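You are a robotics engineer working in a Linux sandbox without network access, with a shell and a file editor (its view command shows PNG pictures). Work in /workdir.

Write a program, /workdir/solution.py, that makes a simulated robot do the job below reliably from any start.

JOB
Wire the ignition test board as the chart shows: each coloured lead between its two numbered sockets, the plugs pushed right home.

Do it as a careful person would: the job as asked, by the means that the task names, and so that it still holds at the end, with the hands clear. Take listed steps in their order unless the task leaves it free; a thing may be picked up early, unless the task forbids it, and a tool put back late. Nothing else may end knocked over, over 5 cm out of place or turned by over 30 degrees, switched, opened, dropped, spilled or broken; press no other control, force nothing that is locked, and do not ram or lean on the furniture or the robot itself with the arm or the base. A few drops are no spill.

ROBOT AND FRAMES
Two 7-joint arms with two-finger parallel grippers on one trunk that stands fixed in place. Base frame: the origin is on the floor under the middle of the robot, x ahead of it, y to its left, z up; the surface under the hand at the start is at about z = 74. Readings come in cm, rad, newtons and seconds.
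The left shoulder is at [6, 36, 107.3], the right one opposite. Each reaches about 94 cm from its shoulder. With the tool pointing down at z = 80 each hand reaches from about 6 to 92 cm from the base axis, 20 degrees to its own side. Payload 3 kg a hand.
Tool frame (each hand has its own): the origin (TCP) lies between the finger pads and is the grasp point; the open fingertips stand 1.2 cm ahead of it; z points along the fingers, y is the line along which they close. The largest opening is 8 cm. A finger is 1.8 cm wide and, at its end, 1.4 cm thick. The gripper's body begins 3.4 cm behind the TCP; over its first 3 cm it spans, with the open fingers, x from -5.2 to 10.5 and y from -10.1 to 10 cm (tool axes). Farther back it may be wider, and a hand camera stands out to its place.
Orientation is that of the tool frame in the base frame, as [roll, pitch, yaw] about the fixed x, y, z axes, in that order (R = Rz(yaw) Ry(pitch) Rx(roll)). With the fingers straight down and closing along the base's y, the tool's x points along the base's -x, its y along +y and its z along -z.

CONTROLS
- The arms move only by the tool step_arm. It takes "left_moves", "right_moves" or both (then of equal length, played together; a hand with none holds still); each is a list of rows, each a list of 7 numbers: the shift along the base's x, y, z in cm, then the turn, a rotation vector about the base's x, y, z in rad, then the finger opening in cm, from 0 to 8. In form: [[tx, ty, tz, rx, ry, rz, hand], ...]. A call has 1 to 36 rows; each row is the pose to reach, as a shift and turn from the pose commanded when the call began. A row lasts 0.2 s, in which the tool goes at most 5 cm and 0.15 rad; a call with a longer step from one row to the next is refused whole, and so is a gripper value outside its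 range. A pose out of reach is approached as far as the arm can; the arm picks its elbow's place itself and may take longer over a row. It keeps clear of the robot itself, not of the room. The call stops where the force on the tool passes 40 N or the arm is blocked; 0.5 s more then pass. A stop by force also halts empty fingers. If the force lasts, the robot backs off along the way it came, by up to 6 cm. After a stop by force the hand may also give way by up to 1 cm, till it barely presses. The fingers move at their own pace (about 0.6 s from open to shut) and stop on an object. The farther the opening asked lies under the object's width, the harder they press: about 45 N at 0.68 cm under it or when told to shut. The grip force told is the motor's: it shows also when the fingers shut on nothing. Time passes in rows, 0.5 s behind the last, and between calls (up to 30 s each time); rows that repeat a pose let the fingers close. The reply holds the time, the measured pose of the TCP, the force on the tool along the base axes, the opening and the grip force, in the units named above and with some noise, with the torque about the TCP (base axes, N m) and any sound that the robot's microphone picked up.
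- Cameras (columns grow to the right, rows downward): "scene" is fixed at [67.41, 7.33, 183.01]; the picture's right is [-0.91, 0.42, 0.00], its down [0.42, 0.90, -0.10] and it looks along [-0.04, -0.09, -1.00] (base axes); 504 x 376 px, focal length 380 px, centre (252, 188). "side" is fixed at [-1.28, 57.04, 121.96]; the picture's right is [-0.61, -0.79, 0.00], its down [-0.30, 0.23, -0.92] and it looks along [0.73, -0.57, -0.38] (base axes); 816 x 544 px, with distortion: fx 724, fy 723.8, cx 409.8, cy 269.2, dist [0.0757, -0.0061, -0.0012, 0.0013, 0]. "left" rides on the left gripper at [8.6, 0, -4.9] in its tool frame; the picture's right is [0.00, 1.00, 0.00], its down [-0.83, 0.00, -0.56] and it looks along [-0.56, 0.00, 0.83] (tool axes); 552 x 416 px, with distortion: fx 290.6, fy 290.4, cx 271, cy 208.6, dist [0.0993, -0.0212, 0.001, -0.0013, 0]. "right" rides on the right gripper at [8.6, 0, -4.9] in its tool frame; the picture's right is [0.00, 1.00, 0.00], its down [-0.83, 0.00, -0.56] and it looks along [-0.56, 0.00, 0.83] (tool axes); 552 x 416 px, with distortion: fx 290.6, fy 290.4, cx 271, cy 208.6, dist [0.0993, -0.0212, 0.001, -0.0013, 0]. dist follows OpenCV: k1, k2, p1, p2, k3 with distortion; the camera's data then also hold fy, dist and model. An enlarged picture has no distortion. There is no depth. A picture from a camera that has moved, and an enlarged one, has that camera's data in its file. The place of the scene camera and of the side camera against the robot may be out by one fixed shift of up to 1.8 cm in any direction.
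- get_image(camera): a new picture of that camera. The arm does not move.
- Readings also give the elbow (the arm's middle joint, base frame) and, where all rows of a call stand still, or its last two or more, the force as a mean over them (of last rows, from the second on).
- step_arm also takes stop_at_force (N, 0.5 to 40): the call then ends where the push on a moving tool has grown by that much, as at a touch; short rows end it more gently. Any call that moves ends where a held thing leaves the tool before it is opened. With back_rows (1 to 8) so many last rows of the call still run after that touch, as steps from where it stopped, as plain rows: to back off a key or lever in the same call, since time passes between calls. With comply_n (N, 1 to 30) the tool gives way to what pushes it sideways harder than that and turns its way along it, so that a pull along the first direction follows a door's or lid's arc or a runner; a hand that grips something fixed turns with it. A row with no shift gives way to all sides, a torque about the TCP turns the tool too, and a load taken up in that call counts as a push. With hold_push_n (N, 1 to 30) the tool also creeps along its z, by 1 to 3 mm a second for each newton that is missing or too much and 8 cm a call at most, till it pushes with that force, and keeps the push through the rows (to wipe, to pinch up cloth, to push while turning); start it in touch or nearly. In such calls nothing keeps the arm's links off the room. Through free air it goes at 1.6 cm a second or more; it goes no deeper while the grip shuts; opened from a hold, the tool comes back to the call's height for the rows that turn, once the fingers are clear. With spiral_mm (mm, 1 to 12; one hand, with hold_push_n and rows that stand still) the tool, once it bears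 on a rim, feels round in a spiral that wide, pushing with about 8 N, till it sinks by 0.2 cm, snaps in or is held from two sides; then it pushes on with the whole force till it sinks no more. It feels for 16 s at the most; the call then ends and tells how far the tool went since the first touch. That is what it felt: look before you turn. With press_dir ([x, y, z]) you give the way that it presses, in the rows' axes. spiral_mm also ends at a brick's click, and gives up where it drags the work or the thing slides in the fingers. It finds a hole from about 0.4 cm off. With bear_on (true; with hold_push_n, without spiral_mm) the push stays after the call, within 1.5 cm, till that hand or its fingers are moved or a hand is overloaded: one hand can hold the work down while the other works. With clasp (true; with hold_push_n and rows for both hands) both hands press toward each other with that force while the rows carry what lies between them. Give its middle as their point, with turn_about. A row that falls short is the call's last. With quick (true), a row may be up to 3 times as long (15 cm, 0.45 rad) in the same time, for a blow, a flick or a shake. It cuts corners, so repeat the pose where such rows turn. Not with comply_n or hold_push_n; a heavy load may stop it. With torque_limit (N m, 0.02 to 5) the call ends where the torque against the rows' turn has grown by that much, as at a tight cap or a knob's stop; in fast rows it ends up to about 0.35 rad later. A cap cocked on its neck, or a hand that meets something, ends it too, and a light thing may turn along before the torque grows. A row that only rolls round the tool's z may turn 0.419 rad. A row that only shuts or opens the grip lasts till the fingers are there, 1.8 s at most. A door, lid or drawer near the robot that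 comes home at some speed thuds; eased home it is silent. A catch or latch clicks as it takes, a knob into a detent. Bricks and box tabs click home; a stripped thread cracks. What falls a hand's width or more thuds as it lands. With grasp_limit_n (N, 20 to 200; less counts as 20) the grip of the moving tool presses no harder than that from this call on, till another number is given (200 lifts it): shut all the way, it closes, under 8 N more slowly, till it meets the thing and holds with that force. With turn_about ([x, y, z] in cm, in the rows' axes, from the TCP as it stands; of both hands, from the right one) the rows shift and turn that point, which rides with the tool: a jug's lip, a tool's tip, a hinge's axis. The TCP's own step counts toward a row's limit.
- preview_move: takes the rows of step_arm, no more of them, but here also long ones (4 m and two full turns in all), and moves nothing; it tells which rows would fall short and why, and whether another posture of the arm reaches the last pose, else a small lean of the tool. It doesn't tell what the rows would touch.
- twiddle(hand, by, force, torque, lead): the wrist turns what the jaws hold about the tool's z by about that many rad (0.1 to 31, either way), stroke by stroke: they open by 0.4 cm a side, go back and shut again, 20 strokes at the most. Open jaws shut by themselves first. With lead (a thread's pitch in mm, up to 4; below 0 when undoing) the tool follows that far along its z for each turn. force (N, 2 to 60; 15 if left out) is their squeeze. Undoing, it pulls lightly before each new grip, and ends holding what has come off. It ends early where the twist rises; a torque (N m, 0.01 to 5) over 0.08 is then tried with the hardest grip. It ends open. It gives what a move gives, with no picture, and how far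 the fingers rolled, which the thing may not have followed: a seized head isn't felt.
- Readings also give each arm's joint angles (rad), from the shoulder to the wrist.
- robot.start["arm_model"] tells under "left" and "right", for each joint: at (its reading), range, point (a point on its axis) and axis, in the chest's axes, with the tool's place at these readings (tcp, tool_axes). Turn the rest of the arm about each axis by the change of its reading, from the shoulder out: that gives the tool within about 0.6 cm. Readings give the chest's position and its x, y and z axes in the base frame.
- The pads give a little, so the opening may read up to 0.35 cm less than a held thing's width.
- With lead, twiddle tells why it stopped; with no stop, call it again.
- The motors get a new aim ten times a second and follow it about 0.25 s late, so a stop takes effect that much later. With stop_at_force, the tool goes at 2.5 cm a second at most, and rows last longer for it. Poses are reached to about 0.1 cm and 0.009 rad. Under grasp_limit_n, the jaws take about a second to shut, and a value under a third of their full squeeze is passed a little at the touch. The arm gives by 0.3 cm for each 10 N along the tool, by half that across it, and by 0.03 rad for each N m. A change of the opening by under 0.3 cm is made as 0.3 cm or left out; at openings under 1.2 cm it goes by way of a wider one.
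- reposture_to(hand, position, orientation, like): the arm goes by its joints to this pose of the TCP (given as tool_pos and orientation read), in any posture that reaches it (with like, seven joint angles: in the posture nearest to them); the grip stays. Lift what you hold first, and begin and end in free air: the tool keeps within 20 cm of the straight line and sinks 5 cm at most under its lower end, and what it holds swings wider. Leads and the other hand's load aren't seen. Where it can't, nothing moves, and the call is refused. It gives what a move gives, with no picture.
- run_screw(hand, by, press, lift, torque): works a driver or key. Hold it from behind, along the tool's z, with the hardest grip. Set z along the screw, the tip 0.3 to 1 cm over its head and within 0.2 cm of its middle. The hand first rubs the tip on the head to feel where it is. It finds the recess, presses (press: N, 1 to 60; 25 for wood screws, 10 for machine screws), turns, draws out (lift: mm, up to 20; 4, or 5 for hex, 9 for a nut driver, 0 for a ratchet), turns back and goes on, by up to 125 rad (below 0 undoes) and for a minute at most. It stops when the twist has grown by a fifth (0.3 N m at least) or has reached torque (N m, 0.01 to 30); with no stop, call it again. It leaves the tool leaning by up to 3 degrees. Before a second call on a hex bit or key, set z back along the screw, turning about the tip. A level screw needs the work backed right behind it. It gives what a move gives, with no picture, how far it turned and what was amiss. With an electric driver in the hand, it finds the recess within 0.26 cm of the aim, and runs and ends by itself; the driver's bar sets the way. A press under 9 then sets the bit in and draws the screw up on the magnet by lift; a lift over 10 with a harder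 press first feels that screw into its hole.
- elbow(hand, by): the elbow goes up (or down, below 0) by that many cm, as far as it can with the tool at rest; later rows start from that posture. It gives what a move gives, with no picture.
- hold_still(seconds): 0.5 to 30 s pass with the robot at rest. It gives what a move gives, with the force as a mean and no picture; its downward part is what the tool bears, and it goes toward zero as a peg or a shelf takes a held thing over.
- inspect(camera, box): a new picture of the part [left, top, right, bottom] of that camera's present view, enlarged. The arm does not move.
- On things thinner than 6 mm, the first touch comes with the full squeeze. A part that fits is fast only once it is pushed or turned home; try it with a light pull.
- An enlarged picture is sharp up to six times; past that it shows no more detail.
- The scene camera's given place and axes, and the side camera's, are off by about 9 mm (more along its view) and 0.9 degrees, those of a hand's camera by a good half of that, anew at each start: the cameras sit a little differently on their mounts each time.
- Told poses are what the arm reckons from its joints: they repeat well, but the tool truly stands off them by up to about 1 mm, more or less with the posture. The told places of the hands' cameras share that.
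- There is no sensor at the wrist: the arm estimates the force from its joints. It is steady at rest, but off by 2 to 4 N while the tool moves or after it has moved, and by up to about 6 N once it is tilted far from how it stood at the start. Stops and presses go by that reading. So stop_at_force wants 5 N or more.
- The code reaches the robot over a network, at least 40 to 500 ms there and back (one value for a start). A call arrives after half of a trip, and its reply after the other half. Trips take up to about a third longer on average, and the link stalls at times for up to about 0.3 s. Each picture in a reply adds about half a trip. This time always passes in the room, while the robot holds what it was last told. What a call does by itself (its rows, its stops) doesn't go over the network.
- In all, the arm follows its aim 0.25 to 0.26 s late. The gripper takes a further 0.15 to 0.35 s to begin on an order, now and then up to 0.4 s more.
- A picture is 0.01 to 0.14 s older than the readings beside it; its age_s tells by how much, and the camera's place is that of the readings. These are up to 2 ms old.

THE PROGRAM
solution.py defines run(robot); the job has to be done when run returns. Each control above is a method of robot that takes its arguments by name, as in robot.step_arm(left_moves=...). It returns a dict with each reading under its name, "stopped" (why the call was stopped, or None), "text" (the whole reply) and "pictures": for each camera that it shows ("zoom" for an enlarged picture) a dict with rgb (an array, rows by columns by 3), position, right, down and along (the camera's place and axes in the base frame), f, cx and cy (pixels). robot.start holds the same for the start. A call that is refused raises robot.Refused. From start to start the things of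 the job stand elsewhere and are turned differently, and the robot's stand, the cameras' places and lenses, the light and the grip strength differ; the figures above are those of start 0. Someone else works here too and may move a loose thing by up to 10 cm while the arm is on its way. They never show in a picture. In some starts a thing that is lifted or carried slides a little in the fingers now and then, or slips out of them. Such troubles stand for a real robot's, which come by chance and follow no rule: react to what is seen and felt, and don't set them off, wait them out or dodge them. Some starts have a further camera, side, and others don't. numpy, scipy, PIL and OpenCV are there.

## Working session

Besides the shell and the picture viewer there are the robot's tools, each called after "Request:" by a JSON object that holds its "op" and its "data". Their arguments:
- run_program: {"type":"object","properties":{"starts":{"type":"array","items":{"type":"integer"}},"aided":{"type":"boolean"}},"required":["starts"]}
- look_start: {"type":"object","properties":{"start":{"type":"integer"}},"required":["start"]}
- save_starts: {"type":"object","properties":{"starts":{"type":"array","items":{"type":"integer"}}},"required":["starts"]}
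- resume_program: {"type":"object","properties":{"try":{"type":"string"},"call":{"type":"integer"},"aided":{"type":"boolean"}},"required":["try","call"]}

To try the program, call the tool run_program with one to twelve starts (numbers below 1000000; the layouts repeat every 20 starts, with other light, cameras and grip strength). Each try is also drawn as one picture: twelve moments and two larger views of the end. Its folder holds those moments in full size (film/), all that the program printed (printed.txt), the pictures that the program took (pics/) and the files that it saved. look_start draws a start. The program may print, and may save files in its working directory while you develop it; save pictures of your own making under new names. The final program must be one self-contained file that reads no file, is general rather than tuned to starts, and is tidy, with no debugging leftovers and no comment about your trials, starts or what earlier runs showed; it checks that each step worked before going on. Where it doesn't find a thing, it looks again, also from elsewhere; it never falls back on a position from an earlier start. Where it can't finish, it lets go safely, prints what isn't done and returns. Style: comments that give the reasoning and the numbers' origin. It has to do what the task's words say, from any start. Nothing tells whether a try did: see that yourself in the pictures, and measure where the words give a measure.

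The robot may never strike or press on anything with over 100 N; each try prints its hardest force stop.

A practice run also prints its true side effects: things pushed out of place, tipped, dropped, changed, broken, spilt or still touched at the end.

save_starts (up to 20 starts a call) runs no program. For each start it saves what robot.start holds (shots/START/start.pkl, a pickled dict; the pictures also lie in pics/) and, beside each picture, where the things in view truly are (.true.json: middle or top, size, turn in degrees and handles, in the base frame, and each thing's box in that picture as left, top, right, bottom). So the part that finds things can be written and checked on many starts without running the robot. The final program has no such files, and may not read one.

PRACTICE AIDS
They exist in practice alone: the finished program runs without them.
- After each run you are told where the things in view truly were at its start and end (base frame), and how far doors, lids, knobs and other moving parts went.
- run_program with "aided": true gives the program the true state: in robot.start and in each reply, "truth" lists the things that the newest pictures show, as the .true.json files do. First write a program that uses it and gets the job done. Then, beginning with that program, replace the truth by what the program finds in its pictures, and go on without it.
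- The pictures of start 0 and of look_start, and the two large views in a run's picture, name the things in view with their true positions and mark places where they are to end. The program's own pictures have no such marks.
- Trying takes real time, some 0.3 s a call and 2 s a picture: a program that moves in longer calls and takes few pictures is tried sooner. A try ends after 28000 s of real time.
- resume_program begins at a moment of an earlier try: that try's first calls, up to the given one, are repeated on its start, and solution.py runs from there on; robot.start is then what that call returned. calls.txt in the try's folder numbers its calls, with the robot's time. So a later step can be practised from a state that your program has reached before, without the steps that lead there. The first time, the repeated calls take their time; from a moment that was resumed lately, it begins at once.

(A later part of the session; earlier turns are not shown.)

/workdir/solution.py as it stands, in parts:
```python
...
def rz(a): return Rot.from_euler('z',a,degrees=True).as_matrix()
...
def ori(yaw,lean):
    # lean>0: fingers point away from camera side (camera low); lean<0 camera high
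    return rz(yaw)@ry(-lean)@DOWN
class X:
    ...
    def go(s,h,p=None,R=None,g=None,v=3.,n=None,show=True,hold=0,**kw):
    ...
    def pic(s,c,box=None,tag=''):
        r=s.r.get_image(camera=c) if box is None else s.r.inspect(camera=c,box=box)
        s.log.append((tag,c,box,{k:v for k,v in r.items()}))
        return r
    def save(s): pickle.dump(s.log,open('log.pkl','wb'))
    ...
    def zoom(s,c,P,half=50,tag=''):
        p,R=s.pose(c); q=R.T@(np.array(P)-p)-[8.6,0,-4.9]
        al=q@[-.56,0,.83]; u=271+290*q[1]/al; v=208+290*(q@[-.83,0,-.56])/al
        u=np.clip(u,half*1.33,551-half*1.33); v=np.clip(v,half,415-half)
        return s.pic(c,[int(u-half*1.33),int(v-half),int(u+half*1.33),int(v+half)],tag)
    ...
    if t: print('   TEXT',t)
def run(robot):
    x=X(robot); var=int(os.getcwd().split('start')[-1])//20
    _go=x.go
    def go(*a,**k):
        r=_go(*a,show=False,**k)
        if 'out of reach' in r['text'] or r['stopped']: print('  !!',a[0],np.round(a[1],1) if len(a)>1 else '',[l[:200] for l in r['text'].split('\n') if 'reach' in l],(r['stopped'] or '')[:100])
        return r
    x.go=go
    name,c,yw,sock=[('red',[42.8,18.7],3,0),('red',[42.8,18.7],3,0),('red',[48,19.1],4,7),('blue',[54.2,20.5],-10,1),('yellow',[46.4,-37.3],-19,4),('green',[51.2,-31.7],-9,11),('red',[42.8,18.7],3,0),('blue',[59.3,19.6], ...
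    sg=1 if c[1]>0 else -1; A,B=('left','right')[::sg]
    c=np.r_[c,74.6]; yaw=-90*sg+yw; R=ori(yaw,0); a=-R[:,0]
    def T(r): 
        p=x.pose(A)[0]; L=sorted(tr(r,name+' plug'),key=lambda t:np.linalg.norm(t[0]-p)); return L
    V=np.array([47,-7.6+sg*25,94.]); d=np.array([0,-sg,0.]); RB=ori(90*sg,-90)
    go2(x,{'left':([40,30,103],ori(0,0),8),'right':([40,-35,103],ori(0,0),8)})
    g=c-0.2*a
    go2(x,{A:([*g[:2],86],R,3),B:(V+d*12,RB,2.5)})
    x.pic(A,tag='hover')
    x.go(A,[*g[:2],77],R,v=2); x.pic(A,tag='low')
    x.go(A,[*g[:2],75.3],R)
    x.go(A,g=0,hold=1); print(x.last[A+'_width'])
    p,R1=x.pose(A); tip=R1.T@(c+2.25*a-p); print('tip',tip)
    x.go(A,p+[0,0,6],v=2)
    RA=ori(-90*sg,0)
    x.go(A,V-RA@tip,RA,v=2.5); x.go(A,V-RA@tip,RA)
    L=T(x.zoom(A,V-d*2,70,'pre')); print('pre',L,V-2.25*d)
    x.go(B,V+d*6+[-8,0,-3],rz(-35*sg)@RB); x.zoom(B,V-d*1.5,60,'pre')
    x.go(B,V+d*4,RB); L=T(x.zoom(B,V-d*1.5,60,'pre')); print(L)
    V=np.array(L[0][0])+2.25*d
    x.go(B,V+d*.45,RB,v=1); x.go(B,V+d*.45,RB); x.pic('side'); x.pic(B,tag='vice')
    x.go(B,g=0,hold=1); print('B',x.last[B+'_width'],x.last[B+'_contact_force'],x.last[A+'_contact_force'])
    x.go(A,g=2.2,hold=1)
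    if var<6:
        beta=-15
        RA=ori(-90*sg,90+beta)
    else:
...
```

Request:
{"op": "run_program", "data": {"starts": [2,22,42,62,82,102,122,142], "aided": true}}

```text
start 2: the program ran to its end; ended at 69 s after 60 calls; force stops 2, the hardest at 55 N; side effects: none; picture: runs/008_start2/film.png
truly, at the start (base frame, cm): red lead middle [44.7, 30.4, 74.3]; red plug middle [42.8, 18.7, 74.6], turned -177.0 degrees; red plug middle [48.0, 19.1, 74.6], turned 4.0 degrees; blue lead middle [58.8, 31.4, 74.3]; blue plug middle [54.2, 20.5, 74.6], turned 170.0 degrees; blue plug middle [59.3, 19.6, 74.6], turned 170.0 degrees; white lead middle [70.7, 30.4, 74.2]; white plug middle [64.5, 20.7, 74.6], turned 153.0 degrees; white plug middle [69.2, 18.3, 74.6], turned -27.0 degrees; yellow lead middle [40.1, -47.3, 74.3]; yellow plug middle [41.5, -35.6, 74.6], turned 160.0 degrees; yellow plug middle [46.4, -37.3, 74.6], turned -19.0 degrees; green lead middle [51.9, -43.5, 74.3]; green plug middle [51.2, -31.7, 74.6], turned 171.0 degrees; green plug middle [56.3, -32.5, 74.6], turned -9.0 degrees; black lead middle [64.1, -47.5, 74.3]
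truly, at the end (base frame, cm): red lead middle [44.5, 30.6, 74.3]; red plug middle [42.8, 18.7, 74.6], turned -177.0 degrees; red plug middle [47.9, 19.5, 74.6], turned -177.0 degrees; blue lead middle [58.8, 31.4, 74.3]; blue plug middle [54.2, 20.5, 74.6], turned 170.0 degrees; blue plug middle [59.3, 19.6, 74.6], turned 170.0 degrees; white lead middle [70.7, 30.4, 74.2]; white plug middle [64.5, 20.7, 74.6], turned 153.0 degrees; white plug middle [69.2, 18.3, 74.6], turned -27.0 degrees; yellow lead middle [40.1, -47.3, 74.3]; yellow plug middle [41.5, -35.6, 74.6], turned 160.0 degrees; yellow plug middle [46.4, -37.3, 74.6], turned -19.0 degrees; green lead middle [51.9, -43.5, 74.3]; green plug middle [51.2, -31.7, 74.6], turned 171.0 degrees; green plug middle [56.3, -32.5, 74.6], turned -9.0 degrees; black lead middle [64.1, -47.5, 74.3]
48.0, 19.1, 74.6], 4.0, 90), ([42.8, 18.7, 74.6], -177.0, 90)] [47.   19.65 94.  ]
  !! right [39.  11.4 91. ] ['right hand out of reach, approached as far as the arm can: row 1 (row 1: the arm would meet the other arm; short by 2.8 cm and 0.087 rad)'] 
  !! right [47.  13.4 94. ] ['right hand out of reach, approached as far as the arm can: row 1 (row 1: the arm would meet the other arm; short by 2.9 cm and 0.087 rad)'] 
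[([48.0, 19.1, 74.6], 4.0, 90), ([42.8, 18.7, 74.6], -177.0, 90)]
  !! right [48.  16.4 74.6] ['right hand out of reach, approached as far as the arm can: row 1 (row 1: the arm would meet the other arm; short by 1.0 cm and 0.017 rad)'] 
  !! right [48.  16.4 74.6] ['right hand out of reach, approached as far as the arm can: row 1 (row 1: the arm would meet the other arm; short by 2.9 cm and 0.052 rad)'] 
B 0.0 [0.3, -1.0, 1.3] [1.7, -0.7, 0.5]
  !! left [48.  19.8 74.7] [] stopped in row 11 (left hand): the force on the tool passed its limit at 55 N (the readings are from
  !! left [48.  19.8 74.7] [] stopped in row 2 (left hand): the force on the tool passed its limit at 44 N (the readings are from 
q [1.901, -1.103, -2.046, 2.585, 0.202, 0.23, -2.023] [0.525, 0.653, 0.394, 1.569, -0.562, 2.103, 0.056] [22.61, 61.91, 118.2] [26.18, -20.6, 127.81]
caged [([47.9, 19.5, 74.6], -177.0, 90), ([42.8, 18.7, 74.6], -177.0, 90)] [48.  19.1 74.6]
A 0.0
  !! right [48.  12.8 74.6] ['right hand out of reach, approached as far as the arm can: row 5 (row 5: the arm would meet the other arm; short by 2.6 cm and 0.052 rad)'] 
post [([47.9, 19.5, 74.6], -177.0, 90), ([42.8, 18.7, 74.6], -177.0, 90)]
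  !! right [40.  10.9 71.6] ['right hand out of reach, approached as far as the arm can: row 1 (row 1: the arm would meet the other arm; short by 2.7 cm and 0.07 rad)'] 
hover [([47.9, 19.5, 74.6], -177.0, 90), ([42.8, 18.7, 74.6], -177.0, 90)] [47.9    9.117 82.15 ]
(0.35, 0) tip [ 0.35 -0.05 -1.51] [-0.4, -0.7, 4.9] False [([47.9, 19.5, 74.6], -177.0, 90)] [47.9    9.117]
(0.25, 0) tip [ 0.28 -0.04 -1.5 ] [0.4, -0.7, 2.5] False [([47.9, 19.5, 74.6], -177.0, 90)] [47.9    9.117]
(0.15, 0) tip [ 0.11 -0.02 -1.53] [1.2, 1.1, 3.2] False [([47.9, 19.5, 74.6], -177.0, 90)] [47.9    9.117]
(0, 0) tip [-0.03  0.03 -1.52] [0.6, 0.8, 3.1] False [([47.9, 19.5, 74.6], -177.0, 90)] [47.9    9.117]
final tip [ 0.04  0.   -1.53] [0.3, 0.2, 2.5] False [([47.9, 19.5, 74.6], -177.0, 90)] [47.9    9.117]
end [([42.8, 18.7, 74.6], -177.0, 90), ([47.9, 19.5, 74.6], -177.0, 90)]

start 22: the program ran to its end; ended at 76 s after 60 calls; force stops 2, the hardest at 56 N; side effects: none; picture: runs/008_start22/film.png
truly, at the start (base frame, cm): red lead middle [44.7, 30.4, 74.3]; red plug middle [42.8, 18.7, 74.6], turned -177.0 degrees; red plug middle [48.0, 19.1, 74.6], turned 4.0 degrees; blue lead middle [58.8, 31.4, 74.3]; blue plug middle [54.2, 20.5, 74.6], turned 170.0 degrees; blue plug middle [59.3, 19.6, 74.6], turned 170.0 degrees; white lead middle [70.7, 30.3, 74.2]; white plug middle [64.5, 20.7, 74.6], turned 153.0 degrees; white plug middle [69.2, 18.3, 74.6], turned -27.0 degrees; yellow lead middle [40.1, -47.3, 74.3]; yellow plug middle [41.5, -35.6, 74.6], turned 160.0 degrees; yellow plug middle [46.4, -37.3, 74.6], turned -19.0 degrees; green lead middle [51.9, -43.5, 74.3]; green plug middle [51.2, -31.7, 74.6], turned 171.0 degrees; green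 plug middle [56.3, -32.6, 74.6], turned -9.0 degrees; black lead middle [64.1, -47.5, 74.3]
truly, at the end (base frame, cm): red lead middle [44.5, 30.6, 74.3]; red plug middle [42.8, 18.7, 74.6], turned -177.0 degrees; red plug middle [47.9, 19.5, 74.6], turned -176.0 degrees; blue lead middle [58.8, 31.4, 74.3]; blue plug middle [54.2, 20.5, 74.6], turned 170.0 degrees; blue plug middle [59.3, 19.6, 74.6], turned 170.0 degrees; white lead middle [70.7, 30.3, 74.2]; white plug middle [64.5, 20.7, 74.6], turned 153.0 degrees; white plug middle [69.2, 18.3, 74.6], turned -27.0 degrees; yellow lead middle [40.1, -47.3, 74.3]; yellow plug middle [41.5, -35.6, 74.6], turned 160.0 degrees; yellow plug middle [46.4, -37.3, 74.6], turned -19.0 degrees; green lead middle [51.9, -43.5, 74.3]; green plug middle [51.2, -31.7, 74.6], turned 171.0 degrees; green plug middle [56.3, -32.6, 74.6], turned -9.0 degrees; black lead middle [64.1, -47.5, 74.3]
re [([48.0, 19.1, 74.6], 4.0, 90), ([42.8, 18.7, 74.6], -177.0, 90)] [47.   19.65 94.  ]
  !! right [39.  11.4 91. ] ['right hand out of reach, approached as far as the arm can: row 1 (row 1: the arm would meet the other arm; short by 2.8 cm and 0.087 rad)'] 
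  !! right [47.  13.4 94. ] ['right hand out of reach, approached as far as the arm can: row 1 (row 1: the arm would meet the other arm; short by 2.9 cm and 0.087 rad)'] 
[([48.0, 19.1, 74.6], 4.0, 90), ([42.8, 18.7, 74.6], -177.0, 90)]
  !! right [48.  16.4 74.6] ['right hand out of reach, approached as far as the arm can: row 1 (row 1: the arm would meet the other arm; short by 1.0 cm and 0.017 rad)'] 
  !! right [48.  16.4 74.6] ['right hand out of reach, approached as far as the arm can: row 1 (row 1: the arm would meet the other arm; short by 2.9 cm and 0.052 rad)'] 
B 0.0 [-2.6, 0.3, -1.2] [0.2, 0.4, -2.7]
  !! left [48.  19.8 74.7] [] stopped in row 11 (left hand): the force on the tool passed its limit at 56 N (the readings are from
  !! left [48.  19.8 74.7] [] stopped in row 2 (left hand): the force on the tool passed its limit at 40 N (the readings are from 
q [1.916, -1.075, -2.04, 2.58, 0.29, 0.25, -2.075] [0.511, 0.665, 0.421, 1.56, -0.572, 2.119, 0.061] [22.9, 61.3, 119.09] [26.5, -20.58, 127.51]
caged [([47.9, 19.5, 74.6], -176.0, 90), ([42.8, 18.7, 74.6], -177.0, 90)] [48.  19.1 74.6]
A 0.0
  !! right [48.  12.8 74.6] ['right hand out of reach, approached as far as the arm can: row 5 (row 5: the arm would meet the other arm; short by 2.6 cm and 0.052 rad)'] 
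post [([47.9, 19.5, 74.6], -176.0, 90), ([42.8, 18.7, 74.6], -177.0, 90)]
  !! right [40.  10.9 71.6] ['right hand out of reach, approached as far as the arm can: row 1 (row 1: the arm would meet the other arm; short by 2.8 cm and 0.07 rad)'] 
hover [([47.9, 19.5, 74.6], -176.0, 90), ([42.8, 18.7, 74.6], -177.0, 90)] [47.9    9.117 82.15 ]
(0, 0.4) tip [ 0.06  0.37 -1.4 ] [-0.3, 3.2, 6.7] False [([47.9, 19.5, 74.6], -176.0, 90)] [47.9    9.117]
(0, 0.3) tip [-0.01  0.25 -1.44] [0.2, -0.4, 4.2] False [([47.9, 19.5, 74.6], -176.0, 90)] [47.9    9.117]
(0, 0.2) tip [ 0.04  0.2  -1.43] [0.4, 0.4, 4.2] False [([47.9, 19.5, 74.6], -176.0, 90)] [47.9    9.117]
(0, 0.1) tip [ 0.03  0.09 -1.43] [1.7, 3.2, 5.7] False [([47.9, 19.5, 74.6], -176.0, 90)] [47.9    9.117]
final tip [-0.07 -0.06 -1.43] [0.7, 0.6, 3.2] False [([47.9, 19.5, 74.6], -176.0, 90)] [47.9    9.117]
end [([42.8, 18.7, 74.6], -177.0, 90), ([47.9, 19.5, 74.6], -176.0, 90)]

start 42: the program ran to its end; ended at 61 s after 45 calls; force stops 2, the hardest at 49 N; side effects: none; picture: runs/008_start42/film.png
truly, at the start (base frame, cm): red lead middle [44.7, 30.4, 74.3]; red plug middle [42.8, 18.7, 74.6], turned -177.0 degrees; red plug middle [48.0, 19.1, 74.6], turned 4.0 degrees; blue lead middle [58.8, 31.4, 74.3]; blue plug middle [54.2, 20.5, 74.6], turned 170.0 degrees; blue plug middle [59.3, 19.6, 74.6], turned 170.0 degrees; white lead middle [70.7, 30.3, 74.2]; white plug middle [64.5, 20.7, 74.6], turned 153.0 degrees; white plug middle [69.2, 18.3, 74.6], turned -27.0 degrees; yellow lead middle [40.1, -47.3, 74.3]; yellow plug middle [41.5, -35.6, 74.6], turned 160.0 degrees; yellow plug middle [46.4, -37.3, 74.6], turned -19.0 degrees; green lead middle [51.9, -43.5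, 74.3]; green plug middle [51.2, -31.7, 74.6], turned 171.0 degrees; green plug middle [56.3, -32.6, 74.6], turned -9.0 degrees; black lead middle [64.1, -47.5, 74.3]
truly, at the end (base frame, cm): red lead middle [44.9, 30.4, 74.3]; red plug middle [42.8, 18.7, 74.6], turned -177.0 degrees; red plug middle [48.0, 19.0, 74.6], turned 1.0 degrees; blue lead middle [58.8, 31.4, 74.3]; blue plug middle [54.2, 20.5, 74.6], turned 170.0 degrees; blue plug middle [59.3, 19.6, 74.6], turned 170.0 degrees; white lead middle [70.7, 30.3, 74.2]; white plug middle [64.5, 20.7, 74.6], turned 153.0 degrees; white plug middle [69.2, 18.3, 74.6], turned -27.0 degrees; yellow lead middle [40.1, -47.3, 74.3]; yellow plug middle [41.5, -35.6, 74.6], turned 160.0 degrees; yellow plug middle [46.4, -37.3, 74.6], turned -19.0 degrees; green lead middle [51.9, -43.5, 74.3]; green plug middle [51.2, -31.7, 74.6], turned 171.0 degrees; green plug middle [56.3, -32.6, 74.6], turned -9.0 degrees; black lead middle [64.1, -47.5, 74.3]
ach, approached as far as the arm can: row 1 (row 1: the arm would meet the other arm; short by 2.0 cm and 0.052 rad)'] 
  !! left [ 47.2  23.  108.5] ['left hand out of reach, approached as far as the arm can: row 1 (row 1: the arm would meet the other arm; short by 2.6 cm and 0.07 rad)'] 
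pre [([48.0, 19.1, 74.6], 4.0, 90), ([42.8, 18.7, 74.6], -177.0, 90)] [47.   19.65 94.  ]
  !! right [39.  11.4 91. ] ['right hand out of reach, approached as far as the arm can: row 1 (row 1: the arm would meet the other arm; short by 2.9 cm and 0.087 rad)'] 
  !! right [47.  13.4 94. ] ['right hand out of reach, approached as far as the arm can: row 1 (row 1: the arm would meet the other arm; short by 2.9 cm and 0.087 rad)'] 
[([48.0, 19.1, 74.6], 4.0, 90), ([42.8, 18.7, 74.6], -177.0, 90)]
  !! right [48.  16.4 74.6] ['right hand out of reach, approached as far as the arm can: row 1 (row 1: the arm would meet the other arm; short by 1.0 cm and 0.017 rad)'] 
  !! right [48.  16.4 74.6] ['right hand out of reach, approached as far as the arm can: row 1 (row 1: the arm would meet the other arm; short by 2.9 cm and 0.052 rad)'] 
B 0.0 [0.0, -3.0, 0.0] [0.1, 2.6, -0.1]
  !! left [48.  19.8 74.7] [] stopped in row 11 (left hand): the force on the tool passed its limit at 40 N (the readings are from
  !! left [48.  19.8 74.7] [] stopped in row 3 (left hand): the force on the tool passed its limit at 49 N (the readings are from 
q [1.724, -1.431, -2.136, 2.519, -1.012, 0.347, -1.07] [0.513, 0.646, 0.407, 1.583, -0.564, 2.1, 0.065] [17.79, 66.5, 107.29] [26.21, -20.89, 128.01]
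caged [([48.0, 19.0, 74.6], -2.0, 90), ([42.8, 18.7, 74.6], -177.0, 90)] [48.  19.1 74.6]
A 0.0
  !! right [48.  12.8 74.6] ['right hand out of reach, approached as far as the arm can: row 5 (row 5: the arm would meet the other arm; short by 2.1 cm and 0.052 rad)'] 
post [([48.0, 19.0, 74.6], 1.0, 90), ([42.8, 18.7, 74.6], -177.0, 90)]
  !! right [40.  10.9 71.6] ['right hand out of reach, approached as far as the arm can: row 1 (row 1: the arm would meet the other arm; short by 2.7 cm and 0.07 rad)'] 
hover [([42.8, 18.7, 74.6], -177.0, 90), ([48.0, 19.0, 74.6], 1.0, 90)] [40.775 -4.203 82.15 ]
   TEXT ['the left tool went since the first touch: [0.99, 0.13, 0.01]', 'stops so far: 2, the hardest at 49 N']
14.600000000000001
(0.25, 0.2) tip [ 1.32  0.42 -1.46] [-1.9, 11.6, 8.9] False [([42.8, 18.7, 74.6], -177.0, 90)] [40.775 -4.203]
end [([42.8, 18.7, 74.6], -177.0, 90), ([48.0, 19.0, 74.6], 1.0, 90)]

start 62: the program ran to its end; ended at 64 s after 48 calls; force stops 0; side effects: none; picture: runs/008_start62/film.png
truly, at the start (base frame, cm): red lead middle [44.7, 30.4, 74.3]; red plug middle [42.8, 18.7, 74.6], turned -177.0 degrees; red plug middle [48.0, 19.1, 74.6], turned 4.0 degrees; blue lead middle [58.8, 31.4, 74.3]; blue plug middle [54.2, 20.5, 74.6], turned 170.0 degrees; blue plug middle [59.3, 19.6, 74.6], turned 170.0 degrees; white lead middle [70.7, 30.3, 74.2]; white plug middle [64.5, 20.7, 74.6], turned 153.0 degrees; white plug middle [69.2, 18.3, 74.6], turned -27.0 degrees; yellow lead middle [40.1, -47.3, 74.3]; yellow plug middle [41.5, -35.6, 74.6], turned 160.0 degrees; yellow plug middle [46.4, -37.3, 74.6], turned -19.0 degrees; green lead middle [51.9, -43.5, 74.3]; green plug middle [51.2, -31.7, 74.6], turned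 171.0 degrees; green plug middle [56.3, -32.6, 74.6], turned -9.0 degrees; black lead middle [64.1, -47.5, 74.3]
truly, at the end (base frame, cm): red lead middle [44.7, 30.4, 74.3]; red plug middle [42.8, 18.7, 74.6], turned -177.0 degrees; red plug middle [48.0, 19.1, 74.6], turned 4.0 degrees; blue lead middle [55.6, 30.9, 74.3]; blue plug middle [52.6, 19.3, 74.6], turned 179.0 degrees; blue plug middle [59.4, 19.5, 74.6], turned 3.0 degrees; white lead middle [70.7, 30.3, 74.2]; white plug middle [64.5, 20.7, 74.6], turned 153.0 degrees; white plug middle [69.2, 18.3, 74.6], turned -27.0 degrees; yellow lead middle [40.1, -47.3, 74.3]; yellow plug middle [41.5, -35.6, 74.6], turned 160.0 degrees; yellow plug middle [46.4, -37.3, 74.6], turned -19.0 degrees; green lead middle [51.9, -43.5, 74.3]; green plug middle [51.2, -31.7, 74.6], turned 171.0 degrees; green plug middle [56.3, -32.6, 74.6], turned -9.0 degrees; black lead middle [64.1, -47.5, 74.3]
] [0.436, 0.565, 0.438, 1.684, -0.522, 2.016, 0.122] [25.61, -23.01, 129.98]
   TEXT ['stops so far: 1', 'stopped in row 14 (left hand): the arm was blocked (arm near the other arm); the commanded pose is now the measured one']
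1.09
tip [-2.4784822   0.03930578  0.67279794]
  !! left [47.  19.9 94.7] ['left hand out of reach, approached as far as the arm can: row 2 (row 2: the arm would meet the other arm; short by 0.6 cm and 0.0 rad)'] 
  !! left [47.  19.9 94.7] ['left hand out of reach, approached as far as the arm can: row 1 (row 1: the arm would meet the other arm; short by 2.9 cm and 0.035 rad)'] 
pre [([52.4, 20.3, 84.0], -1.0, 90), ([59.6, 19.5, 74.6], -5.0, 90)] [47.   19.65 94.  ]
  !! right [39.  11.4 91. ] ['right hand out of reach, approached as far as the arm can: row 1 (row 1: the arm would meet the other arm; short by 2.7 cm and 0.07 rad)'] 
  !! right [47.  13.4 94. ] ['right hand out of reach, approached as far as the arm can: row 1 (row 1: the arm would meet the other arm; short by 2.8 cm and 0.087 rad)'] 
[([52.4, 20.3, 84.0], -1.0, 90), ([59.6, 19.5, 74.6], -5.0, 90)]
  !! right [52.4 17.6 84. ] ['right hand out of reach, approached as far as the arm can: row 1 (row 1: the arm would meet the other arm; short by 1.0 cm and 0.017 rad)'] 
  !! right [52.4 17.6 84. ] ['right hand out of reach, approached as far as the arm can: row 1 (row 1: the arm would meet the other arm; short by 2.8 cm and 0.07 rad)'] 
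B 0.0 [0.7, 0.3, 1.1] [0.0, 1.9, -0.5]
q [1.679, -1.593, -2.0, 2.391, -0.417, 0.564, -1.648] [0.435, 0.562, 0.438, 1.686, -0.522, 2.012, 0.12] [16.89, 66.48, 103.08] [25.5, -23.09, 130.1]
caged [([52.6, 19.3, 74.6], 179.0, 90), ([59.4, 19.5, 74.6], 3.0, 90)] [52.4 20.3 84. ]
A 0.0
  !! right [52.4 14.  84. ] ['right hand out of reach, approached as far as the arm can: row 6 (row 6: the arm would meet the other arm; short by 2.3 cm and 0.052 rad)'] 
post [([52.6, 19.3, 74.6], 179.0, 90), ([59.4, 19.5, 74.6], 3.0, 90)]
  !! right [44.4 12.  81. ] ['right hand out of reach, approached as far as the arm can: row 1 (row 1: the arm is stretched; short by 2.7 cm and 0.105 rad)'] 
hover [([52.6, 19.3, 74.6], 179.0, 90), ([59.4, 19.5, 74.6], 3.0, 90)] [48.128  5.721 82.15 ]
(0, 0) tip [ 0.02  0.11 -1.59] [-0.9, 1.2, 1.0] False [([52.6, 19.3, 74.6], 179.0, 90)] [48.128  5.721]
final tip [ 0.02 -0.05 -1.58] [0.1, -0.5, -1.5] False [([52.6, 19.3, 74.6], 179.0, 90)] [48.128  5.721]
end [([52.6, 19.3, 74.6], 179.0, 90), ([59.4, 19.5, 74.6], 3.0, 90)]

start 82: the program ran to its end; ended at 73 s after 45 calls; force stops 0; side effects: none; picture: runs/008_start82/film.png
truly, at the start (base frame, cm): red lead middle [44.7, 30.4, 74.3]; red plug middle [42.8, 18.7, 74.6], turned -177.0 degrees; red plug middle [48.0, 19.1, 74.6], turned 4.0 degrees; blue lead middle [58.8, 31.4, 74.3]; blue plug middle [54.2, 20.5, 74.6], turned 170.0 degrees; blue plug middle [59.3, 19.6, 74.6], turned 170.0 degrees; white lead middle [70.7, 30.4, 74.2]; white plug middle [64.5, 20.7, 74.6], turned 153.0 degrees; white plug middle [69.2, 18.3, 74.6], turned -27.0 degrees; yellow lead middle [40.1, -47.3, 74.3]; yellow plug middle [41.5, -35.6, 74.6], turned 160.0 degrees; yellow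 plug middle [46.4, -37.3, 74.6], turned -19.0 degrees; green lead middle [51.9, -43.5, 74.3]; green plug middle [51.2, -31.7, 74.6], turned 171.0 degrees; green plug middle [56.3, -32.5, 74.6], turned -9.0 degrees; black lead middle [64.1, -47.5, 74.3]
truly, at the end (base frame, cm): red lead middle [44.7, 30.4, 74.3]; red plug middle [42.8, 18.7, 74.6], turned -177.0 degrees; red plug middle [48.0, 19.1, 74.6], turned 4.0 degrees; blue lead middle [58.8, 31.4, 74.3]; blue plug middle [54.2, 20.5, 74.6], turned 170.0 degrees; blue plug middle [59.3, 19.6, 74.6], turned 170.0 degrees; white lead middle [70.7, 30.4, 74.2]; white plug middle [64.5, 20.7, 74.6], turned 153.0 degrees; white plug middle [69.2, 18.3, 74.6], turned -27.0 degrees; yellow lead middle [49.2, -45.5, 74.4]; yellow plug middle [41.8, -35.1, 74.6], turned 26.0 degrees; yellow plug middle [47.0, -35.0, 74.6], turned 9.0 degrees; green lead middle [52.0, -43.5, 74.3]; green plug middle [51.2, -31.7, 74.6], turned 171.0 degrees; green plug middle [56.3, -32.5, 74.6], turned -9.0 degrees; black lead middle [64.1, -47.5, 74.3]
95, 102.95] [0.218, -0.595, -0.042, 2.754, -0.026, 0.979, 0.197] [-4.62, 38.71, 138.1]
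right [ 40 -35 103] [40.01, -35.05, 102.96] [0.106, -0.614, -0.079, 2.765, -0.052, 0.991, 0.07] [-5.31, -37.9, 137.9]
right [ 46.33 -37.49  86.  ] [44.57, -36.82, 90.74] [1.216, -0.592, -1.356, 2.702, -0.874, 0.794, -0.3] [7.9, -54.0, 134.52]
left [ 47.  -20.6  94. ] [44.6, -3.76, 97.01] [0.518, 1.021, 0.749, 1.047, -0.724, 2.388, 0.251] [29.38, 16.19, 118.6]
   TEXT ['left hand out of reach, approached as far as the arm can: row 13 (row 13: the arm would meet the other arm; short by 2.9 cm and 0.122 rad)']
1.07
tip [-2.50866948 -0.02615245  0.74246833]
pre [([47.0, -34.9, 94.0], 175.0, 90), ([41.2, -35.2, 74.6], 14.0, 90)] [ 47.   -34.85  94.  ]
  !! left [ 39.  -26.6  91. ] ['left hand out of reach, approached as far as the arm can: row 1 (row 1: the arm would meet the other arm; short by 0.7 cm and 0.017 rad)'] 
  !! left [ 47.  -28.6  94. ] ['left hand out of reach, approached as far as the arm can: row 1 (row 1: the arm would meet the other arm; short by 2.9 cm and 0.087 rad)'] 
[([47.0, -34.8, 94.0], 175.0, 90), ([41.2, -35.2, 74.6], 14.0, 90)]
  !! left [ 47.  -32.1  94. ] ['left hand out of reach, approached as far as the arm can: row 1 (row 1: the arm would meet the other arm; short by 1.0 cm and 0.017 rad)'] 
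  !! left [ 47.  -32.1  94. ] ['left hand out of reach, approached as far as the arm can: row 1 (row 1: the arm would meet the other arm; short by 3.0 cm and 0.07 rad)'] 
B 0.0 [-0.6, -2.6, 1.2] [0.7, -0.2, -0.3]
q [1.21, -1.452, -1.778, 2.499, -0.265, 0.979, -1.667] [0.635, 1.131, 0.702, 0.824, -0.74, 2.491, 0.19] [2.4, -68.41, 109.28] [28.02, 13.2, 115.0]
caged [([41.8, -35.1, 74.6], 26.0, 90)] [ 47.  -34.8  94. ]
A 0.0
  !! left [ 47.  -28.6  94. ] ['left hand out of reach, approached as far as the arm can: row 1 (row 1: the arm is stretched; short by 1.5 cm and 0.035 rad)'] 
post [([47.0, -35.0, 74.6], 9.0, 89), ([41.8, -35.1, 74.6], 26.0, 90)]
  !! left [ 39.  -26.6  91. ] ['left hand out of reach, approached as far as the arm can: row 1 (row 1: the arm is stretched; short by 3.0 cm and 0.07 rad)'] 
hover [([47.0, -35.0, 74.6], 9.0, 89), ([41.8, -35.1, 74.6], 26.0, 90)] [ 49.864 -20.208  82.15 ]
   TEXT ['the right tool went since the first touch: [-0.54, 0.4, -0.01]']
18.5
(-0.45, 0) tip [-0.95  0.42 -1.45] [-3.4, -3.9, 6.3] False [([47.0, -35.0, 74.6], 9.0, 89)] [ 49.864 -20.208]
end [([41.8, -35.1, 74.6], 26.0, 90), ([47.0, -35.0, 74.6], 9.0, 89)]

start 102: the program ran to its end; ended at 65 s after 45 calls; force stops 1, the hardest at 40 N; side effects: none; picture: runs/008_start102/film.png
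truly, at the start (base frame, cm): red lead middle [44.7, 30.4, 74.3]; red plug middle [42.8, 18.7, 74.6], turned -177.0 degrees; red plug middle [48.0, 19.1, 74.6], turned 4.0 degrees; blue lead middle [58.8, 31.4, 74.3]; blue plug middle [54.2, 20.5, 74.6], turned 170.0 degrees; blue plug middle [59.3, 19.6, 74.6], turned 170.0 degrees; white lead middle [70.7, 30.4, 74.2]; white plug middle [64.5, 20.7, 74.6], turned 153.0 degrees; white plug middle [69.2, 18.3, 74.6], turned -27.0 degrees; yellow lead middle [40.1, -47.3, 74.3]; yellow plug middle [41.5, -35.6, 74.6], turned 160.0 degrees; yellow plug middle [46.4, -37.3, 74.6], turned -19.0 degrees; green lead middle [51.9, -43.5, 74.3]; green plug middle [51.2, -31.7, 74.6], turned 171.0 degrees; green plug middle [56.3, -32.5, 74.6], turned -9.0 degrees; black lead middle [64.1, -47.5, 74.3]
truly, at the end (base frame, cm): red lead middle [44.7, 30.4, 74.3]; red plug middle [42.8, 18.7, 74.6], turned -177.0 degrees; red plug middle [48.0, 19.1, 74.6], turned 4.0 degrees; blue lead middle [58.8, 31.4, 74.3]; blue plug middle [54.2, 20.5, 74.6], turned 170.0 degrees; blue plug middle [59.3, 19.6, 74.6], turned 170.0 degrees; white lead middle [70.7, 30.4, 74.2]; white plug middle [64.5, 20.7, 74.6], turned 153.0 degrees; white plug middle [69.2, 18.3, 74.6], turned -27.0 degrees; yellow lead middle [40.1, -47.3, 74.3]; yellow plug middle [41.5, -35.6, 74.6], turned 160.0 degrees; yellow plug middle [46.4, -37.3, 74.6], turned 161.0 degrees; green lead middle [47.3, -41.9, 74.3]; green plug middle [46.5, -30.2, 74.6], turned 166.0 degrees; green plug middle [56.3, -32.5, 74.6], turned 144.0 degrees; black lead middle [64.1, -47.5, 74.3]
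.13, 97.65] [0.578, 0.707, 0.407, 1.389, -0.435, 2.091, 0.237] [26.22, 18.9, 126.41]
   TEXT ['left hand out of reach, approached as far as the arm can: row 11 (row 11: the arm would meet the other arm; short by 0.8 cm and 0.035 rad)']
1.09
tip [-2.52234701 -0.03629663  0.62489954]
pre [([47.0, -34.8, 94.0], -175.0, 90), ([57.0, -32.6, 74.6], 153.0, 90)] [ 47.   -34.85  94.  ]
  !! left [ 39.  -26.6  91. ] ['left hand out of reach, approached as far as the arm can: row 2 (row 2: the arm would meet the other arm; short by 0.8 cm and 0.017 rad)'] 
  !! left [ 47.  -28.6  94. ] ['left hand out of reach, approached as far as the arm can: row 1 (row 1: the arm would meet the other arm; short by 2.7 cm and 0.087 rad)'] 
[([47.0, -34.9, 94.0], -178.0, 90), ([57.0, -32.6, 74.6], 153.0, 90)]
  !! left [ 47.  -32.2  94. ] ['left hand out of reach, approached as far as the arm can: row 1 (row 1: the arm would meet the other arm; short by 1.0 cm and 0.035 rad)'] 
  !! left [ 47.  -32.2  94. ] ['left hand out of reach, approached as far as the arm can: row 1 (row 1: the arm would meet the other arm; short by 2.8 cm and 0.07 rad)'] 
B 0.0 [0.4, 4.5, -2.0] [0.3, -0.3, 0.8]
q [0.073, 0.257, -0.524, 2.396, 1.126, 1.651, -2.719] [0.342, 1.422, 1.489, 0.93, -1.121, 2.66, 0.63] [21.2, -38.99, 136.1] [32.81, 17.71, 111.3]
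caged [([46.5, -30.2, 74.6], 166.0, 90), ([56.3, -32.5, 74.6], 144.0, 90)] [ 47.  -34.9  94. ]
A 0.0
  !! left [ 47.  -28.6  94. ] ['left hand out of reach, approached as far as the arm can: row 2 (row 2: the arm is stretched; short by 2.7 cm and 0.087 rad)'] 
post [([46.5, -30.2, 74.6], 166.0, 90), ([56.3, -32.5, 74.6], 144.0, 90)]
  !! left [ 39.  -26.6  91. ] ['left hand out of reach, approached as far as the arm can: row 1 (row 1: the arm is stretched; short by 2.9 cm and 0.07 rad)'] 
hover [([46.5, -30.2, 74.6], 166.0, 90), ([56.3, -32.5, 74.6], 144.0, 90)] [ 41.89  -20.744  82.15 ]
  !! right  [] stopped in row 5 (right hand): the force on the tool passed its limit at 40 N (the readings are from
   TEXT ['the right tool went since the first touch: [0.05, 0.58, 0.0]', 'stops so far: 1, the hardest at 40 N', 'stopped in row 5 (right hand): the force on the tool passed its limit at 40 N (the readings are from after the stop); the commanded pose is now the measured one']
13.0
(0, 0.6) tip [ 0.08  1.11 -1.53] [-1.4, -0.6, -0.3] False [([46.5, -30.2, 74.6], 166.0, 90)] [ 41.89  -20.744]
end [([46.5, -30.2, 74.6], 166.0, 90), ([56.3, -32.5, 74.6], 144.0, 90)]

start 122: the program ran to its end; ended at 91 s after 66 calls; force stops 3, the hardest at 52 N; side effects: none; picture: runs/008_start122/film.png
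truly, at the start (base frame, cm): red lead middle [44.7, 30.4, 74.3]; red plug middle [42.8, 18.7, 74.6], turned -177.0 degrees; red plug middle [48.0, 19.1, 74.6], turned 4.0 degrees; blue lead middle [58.8, 31.4, 74.3]; blue plug middle [54.2, 20.5, 74.6], turned 170.0 degrees; blue plug middle [59.3, 19.6, 74.6], turned 170.0 degrees; white lead middle [70.7, 30.3, 74.2]; white plug middle [64.5, 20.7, 74.6], turned 153.0 degrees; white plug middle [69.2, 18.3, 74.6], turned -27.0 degrees; yellow lead middle [40.1, -47.3, 74.3]; yellow plug middle [41.5, -35.6, 74.6], turned 160.0 degrees; yellow plug middle [46.4, -37.3, 74.6], turned -19.0 degrees; green lead middle [51.9, -43.5, 74.3]; green plug middle [51.2, -31.7, 74.6], turned 171.0 degrees; green plug middle [56.3, -32.6, 74.6], turned -9.0 degrees; black lead middle [64.1, -47.5, 74.3]
truly, at the end (base frame, cm): red lead middle [44.6, 30.4, 74.3]; red plug middle [42.8, 18.7, 74.6], turned -176.0 degrees; red plug middle [47.9, 19.2, 74.6], turned -141.0 degrees; blue lead middle [58.8, 31.4, 74.3]; blue plug middle [54.2, 20.5, 74.6], turned 170.0 degrees; blue plug middle [59.3, 19.6, 74.6], turned 170.0 degrees; white lead middle [70.7, 30.3, 74.2]; white plug middle [64.5, 20.7, 74.6], turned 153.0 degrees; white plug middle [69.2, 18.3, 74.6], turned -27.0 degrees; yellow lead middle [40.1, -47.3, 74.3]; yellow plug middle [41.5, -35.6, 74.6], turned 160.0 degrees; yellow plug middle [46.4, -37.3, 74.6], turned -19.0 degrees; green lead middle [51.9, -43.5, 74.3]; green plug middle [51.2, -31.7, 74.6], turned 171.0 degrees; green plug middle [56.3, -32.6, 74.6], turned -9.0 degrees; black lead middle [64.1, -47.5, 74.3]
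 3 (left hand): the force on the tool passed its limit at 40 N (the readings are from 
  !! left [48.  19.8 74.7] [] stopped in row 3 (left hand): the force on the tool passed its limit at 40 N (the readings are from 
q [2.241, -0.853, -2.269, 2.416, 0.983, 0.538, 0.45] [0.562, 0.646, 0.347, 1.569, -0.543, 2.098, 0.04] [27.89, 53.51, 124.12] [25.82, -20.21, 127.91]
caged [([47.9, 19.1, 74.6], -178.0, 90), ([42.8, 18.7, 74.6], -176.0, 90)] [48.  19.1 74.6]
A 0.0
  !! right [48.  12.8 74.6] ['right hand out of reach, approached as far as the arm can: row 4 (row 4: the arm would meet the other arm; short by 1.2 cm and 0.017 rad)'] 
post [([47.9, 19.2, 74.6], -177.0, 90), ([42.8, 18.7, 74.6], -176.0, 90)]
  !! right [40.  10.9 71.6] ['right hand out of reach, approached as far as the arm can: row 1 (row 1: the arm would meet the other arm; short by 3.0 cm and 0.07 rad)'] 
hover [([47.9, 19.2, 74.6], -141.0, 90), ([42.8, 18.7, 74.6], -176.0, 90)] [47.9    9.117 82.15 ]
  !! left [48.   9.3 79.2] ['left hand out of reach, approached as far as the arm can: row 6 (row 6: joint 1, 7 at its end (1 is at the shoulder); short by 0.4 cm and 0.017 rad)'] 
(0.2, 0.2) tip [ 0.23  0.2  -0.71] [1.0, -0.5, 0.8] False [([47.9, 19.2, 74.6], -141.0, 90)] [47.9    9.117]
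  !! left [47.6  8.9 79.2] ['left hand out of reach, approached as far as the arm can: row 5 (row 5: joint 1, 7 at its end (1 is at the shoulder); short by 0.4 cm and 0.017 rad)'] 
(-0.2, -0.2) tip [-0.1  -0.19 -0.42] [-1.5, -0.4, 0.6] False [([47.9, 19.2, 74.6], -141.0, 90)] [47.9    9.117]
  !! left [48.   8.9 79.2] ['left hand out of reach, approached as far as the arm can: row 7 (row 7: joint 1, 7 at its end (1 is at the shoulder); short by 0.4 cm and 0.017 rad)'] 
(0.15, -0.15) tip [ 0.28 -0.09 -0.95] [0.5, -0.2, 1.6] False [([47.9, 19.2, 74.6], -141.0, 90)] [47.9    9.117]
  !! left [47.8  9.1 79.2] ['left hand out of reach, approached as far as the arm can: row 5 (row 5: joint 1, 7 at its end (1 is at the shoulder); short by 0.4 cm and 0.017 rad)'] 
(0, 0) tip [ 0.08 -0.04 -0.43] [0.7, -0.4, -1.1] False [([47.9, 19.2, 74.6], -141.0, 90)] [47.9    9.117]
  !! left [47.8  9.1 79.2] ['left hand out of reach, approached as far as the arm can: row 7 (row 7: joint 1, 7 at its end (1 is at the shoulder); short by 0.4 cm and 0.017 rad)'] 
final tip [ 0.05  0.05 -0.96] [0.0, 0.2, -0.3] False [([47.9, 19.2, 74.6], -141.0, 90)] [47.9    9.117]
end [([42.8, 18.7, 74.6], -176.0, 90), ([47.9, 19.2, 74.6], -141.0, 90)]

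start 142: the program ran to its end; ended at 83 s after 51 calls; force stops 0; side effects: none; picture: runs/008_start142/film.png
truly, at the start (base frame, cm): red lead middle [44.7, 30.4, 74.3]; red plug middle [42.8, 18.7, 74.6], turned -177.0 degrees; red plug middle [48.0, 19.1, 74.6], turned 4.0 degrees; blue lead middle [58.8, 31.4, 74.3]; blue plug middle [54.2, 20.5, 74.6], turned 170.0 degrees; blue plug middle [59.3, 19.6, 74.6], turned 170.0 degrees; white lead middle [70.7, 30.4, 74.2]; white plug middle [64.5, 20.7, 74.6], turned 153.0 degrees; white plug middle [69.2, 18.3, 74.6], turned -27.0 degrees; yellow lead middle [40.1, -47.3, 74.3]; yellow plug middle [41.5, -35.6, 74.6], turned 160.0 degrees; yellow plug middle [46.4, -37.3, 74.6], turned -19.0 degrees; green lead middle [51.9, -43.5, 74.3]; green plug middle [51.2, -31.7, 74.6], turned 171.0 degrees; green plug middle [56.3, -32.5, 74.6], turned -9.0 degrees; black lead middle [64.1, -47.5, 74.3]
truly, at the end (base frame, cm): red lead middle [44.7, 30.4, 74.3]; red plug middle [42.8, 18.7, 74.6], turned -177.0 degrees; red plug middle [48.0, 19.1, 74.6], turned 4.0 degrees; blue lead middle [59.0, 30.9, 74.3]; blue plug middle [54.2, 20.5, 74.6], turned 171.0 degrees; blue plug middle [57.5, 19.2, 74.6], turned 160.0 degrees; white lead middle [70.7, 30.4, 74.2]; white plug middle [64.5, 20.7, 74.6], turned 153.0 degrees; white plug middle [69.2, 18.3, 74.6], turned -27.0 degrees; yellow lead middle [40.1, -47.3, 74.3]; yellow plug middle [41.5, -35.6, 74.6], turned 160.0 degrees; yellow plug middle [46.4, -37.3, 74.6], turned -19.0 degrees; green lead middle [51.9, -43.5, 74.3]; green plug middle [51.2, -31.7, 74.6], turned 171.0 degrees; green plug middle [56.3, -32.5, 74.6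], turned -9.0 degrees; black lead middle [64.1, -47.5, 74.3]
r arm; short by 2.7 cm and 0.087 rad)'] 
[([57.3, 19.6, 82.7], -11.0, 90), ([53.9, 20.5, 74.6], 171.0, 90)]
  !! right [57.3 16.9 82.7] ['right hand out of reach, approached as far as the arm can: row 1 (row 1: the arm would meet the other arm; short by 1.0 cm and 0.017 rad)'] 
  !! right [57.3 16.9 82.7] ['right hand out of reach, approached as far as the arm can: row 1 (row 1: the arm would meet the other arm; short by 2.8 cm and 0.07 rad)'] 
B 0.0 [-1.0, 0.9, 0.6] [0.7, -0.5, -1.2]
q [2.049, -1.159, -2.082, 2.199, 0.541, 0.654, 0.833] [0.483, 0.59, 0.403, 1.648, -0.534, 2.044, 0.096] [26.49, 59.81, 116.31] [25.7, -22.0, 129.3]
caged [([57.5, 19.2, 74.6], 160.0, 90), ([54.2, 20.5, 74.6], 171.0, 90)] [57.3 19.6 82.7]
A 0.0
  !! right [57.3 13.4 82.7] ['right hand out of reach, approached as far as the arm can: row 4 (row 4: the arm would meet the other arm; short by 1.4 cm and 0.035 rad)'] 
post [([57.5, 19.2, 74.6], 160.0, 90), ([54.2, 20.5, 74.6], 171.0, 90)]
  !! right [49.3 11.4 79.7] ['right hand out of reach, approached as far as the arm can: row 1 (row 1: the arm would meet the other arm; short by 2.9 cm and 0.087 rad)'] 
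  !! left [40.9 -7.6 90.8] ['left hand out of reach, approached as far as the arm can: row 15 (row 15: joint 1, 7 at its end (1 is at the shoulder); short by 1.9 cm and 0.105 rad)'] 
  !! left [40.9 -7.6 82.8] ['left hand out of reach, approached as far as the arm can: row 1 (row 1: joint 1, 7 at its end (1 is at the shoulder); short by 1.9 cm and 0.052 rad)'] 
hover [([54.2, 20.5, 74.6], 171.0, 90), ([57.5, 19.2, 74.6], 160.0, 90)] [41.003 -7.581 82.15 ]
  !! left [40.9 -7.6 81.3] ['left hand out of reach, approached as far as the arm can: row 1 (row 1: joint 1, 7 at its end (1 is at the shoulder); short by 1.2 cm and 0.017 rad)'] 
  !! left [40.9 -7.6 81.1] ['left hand out of reach, approached as far as the arm can: row 1 (row 1: joint 1, 7 at its end (1 is at the shoulder); short by 1.2 cm and 0.017 rad)'] 
  !! left  ['left hand out of reach, approached as far as the arm can: row 2, 3, 4, 5 (row 2: joint 1, 7 at its end (1 is at the shoulder); short by 0.0 cm and 0.0 rad)'] 
   TEXT ['left hand out of reach, approached as far as the arm can: row 2, 3, 4, 5 (row 2: joint 1, 7 at its end (1 is at the shoulder); short by 0.0 cm and 0.0 rad)']
12.799999999999997
(0, 0) tip [1.59 2.98 8.43] [0.1, 0.3, 0.0] False [([54.2, 20.5, 74.6], 171.0, 90)] [41.003 -7.581]
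end [([54.2, 20.5, 74.6], 171.0, 90), ([57.5, 19.2, 74.6], 160.0, 90)]
```

```bash
cd /workdir && python3 - <<'E'
s=open('solution.py').read()
s=s.replace("RB=ori(90*sg,-90)","RB=ori(-90*sg,-90); assert RB[:,2]@d<-.99")
s=s.replace("def run(robot):\n","def run(robot):\n    import sys; sys.stdout=open('my.txt','w',buffering=1)\n    try: run2(robot)\n    except Exception as e:\n        import traceback; traceback.print_exc(file=sys.stdout)\n    X.me.pic('side'); X.me.save()\ndef run2(robot):\n")
s=s.replace("x=X(robot); var","x=X.me=X(robot); var")
s=s.replace("(r['stopped'] or '')[:100])\n","(r['stopped'] or '')[:100])\n        if 'out of reach' in r['text'] and not k.get('stop_at_force'): raise RuntimeError('reach')\n")
s=s.replace("B:(V+d*12,RB,2.5)","B:(V+d*18,RB,2.5)")
s=s.replace("x.go(B,V+d*6+[-8,0,-3],rz(-35*sg)@RB); x.zoom(B,V-d*1.5,60,'pre')","x.go(B,V+d*8+[-8,0,-3],rz(-35*sg)@RB); x.zoom(B,V-d*1.5,60,'pre')")
s=s.replace("x.go(B,V+d*4,RB); L=T(","x.go(B,V+d*5,RB); L=T(")
open('solution.py','w').write(s)
E
grep -n "RB=" solution.py
```

```text
78:    V=np.array([47,-7.6+sg*25,94.]); d=np.array([0,-sg,0.]); RB=ori(-90*sg,-90); assert RB[:,2]@d<-.99
```

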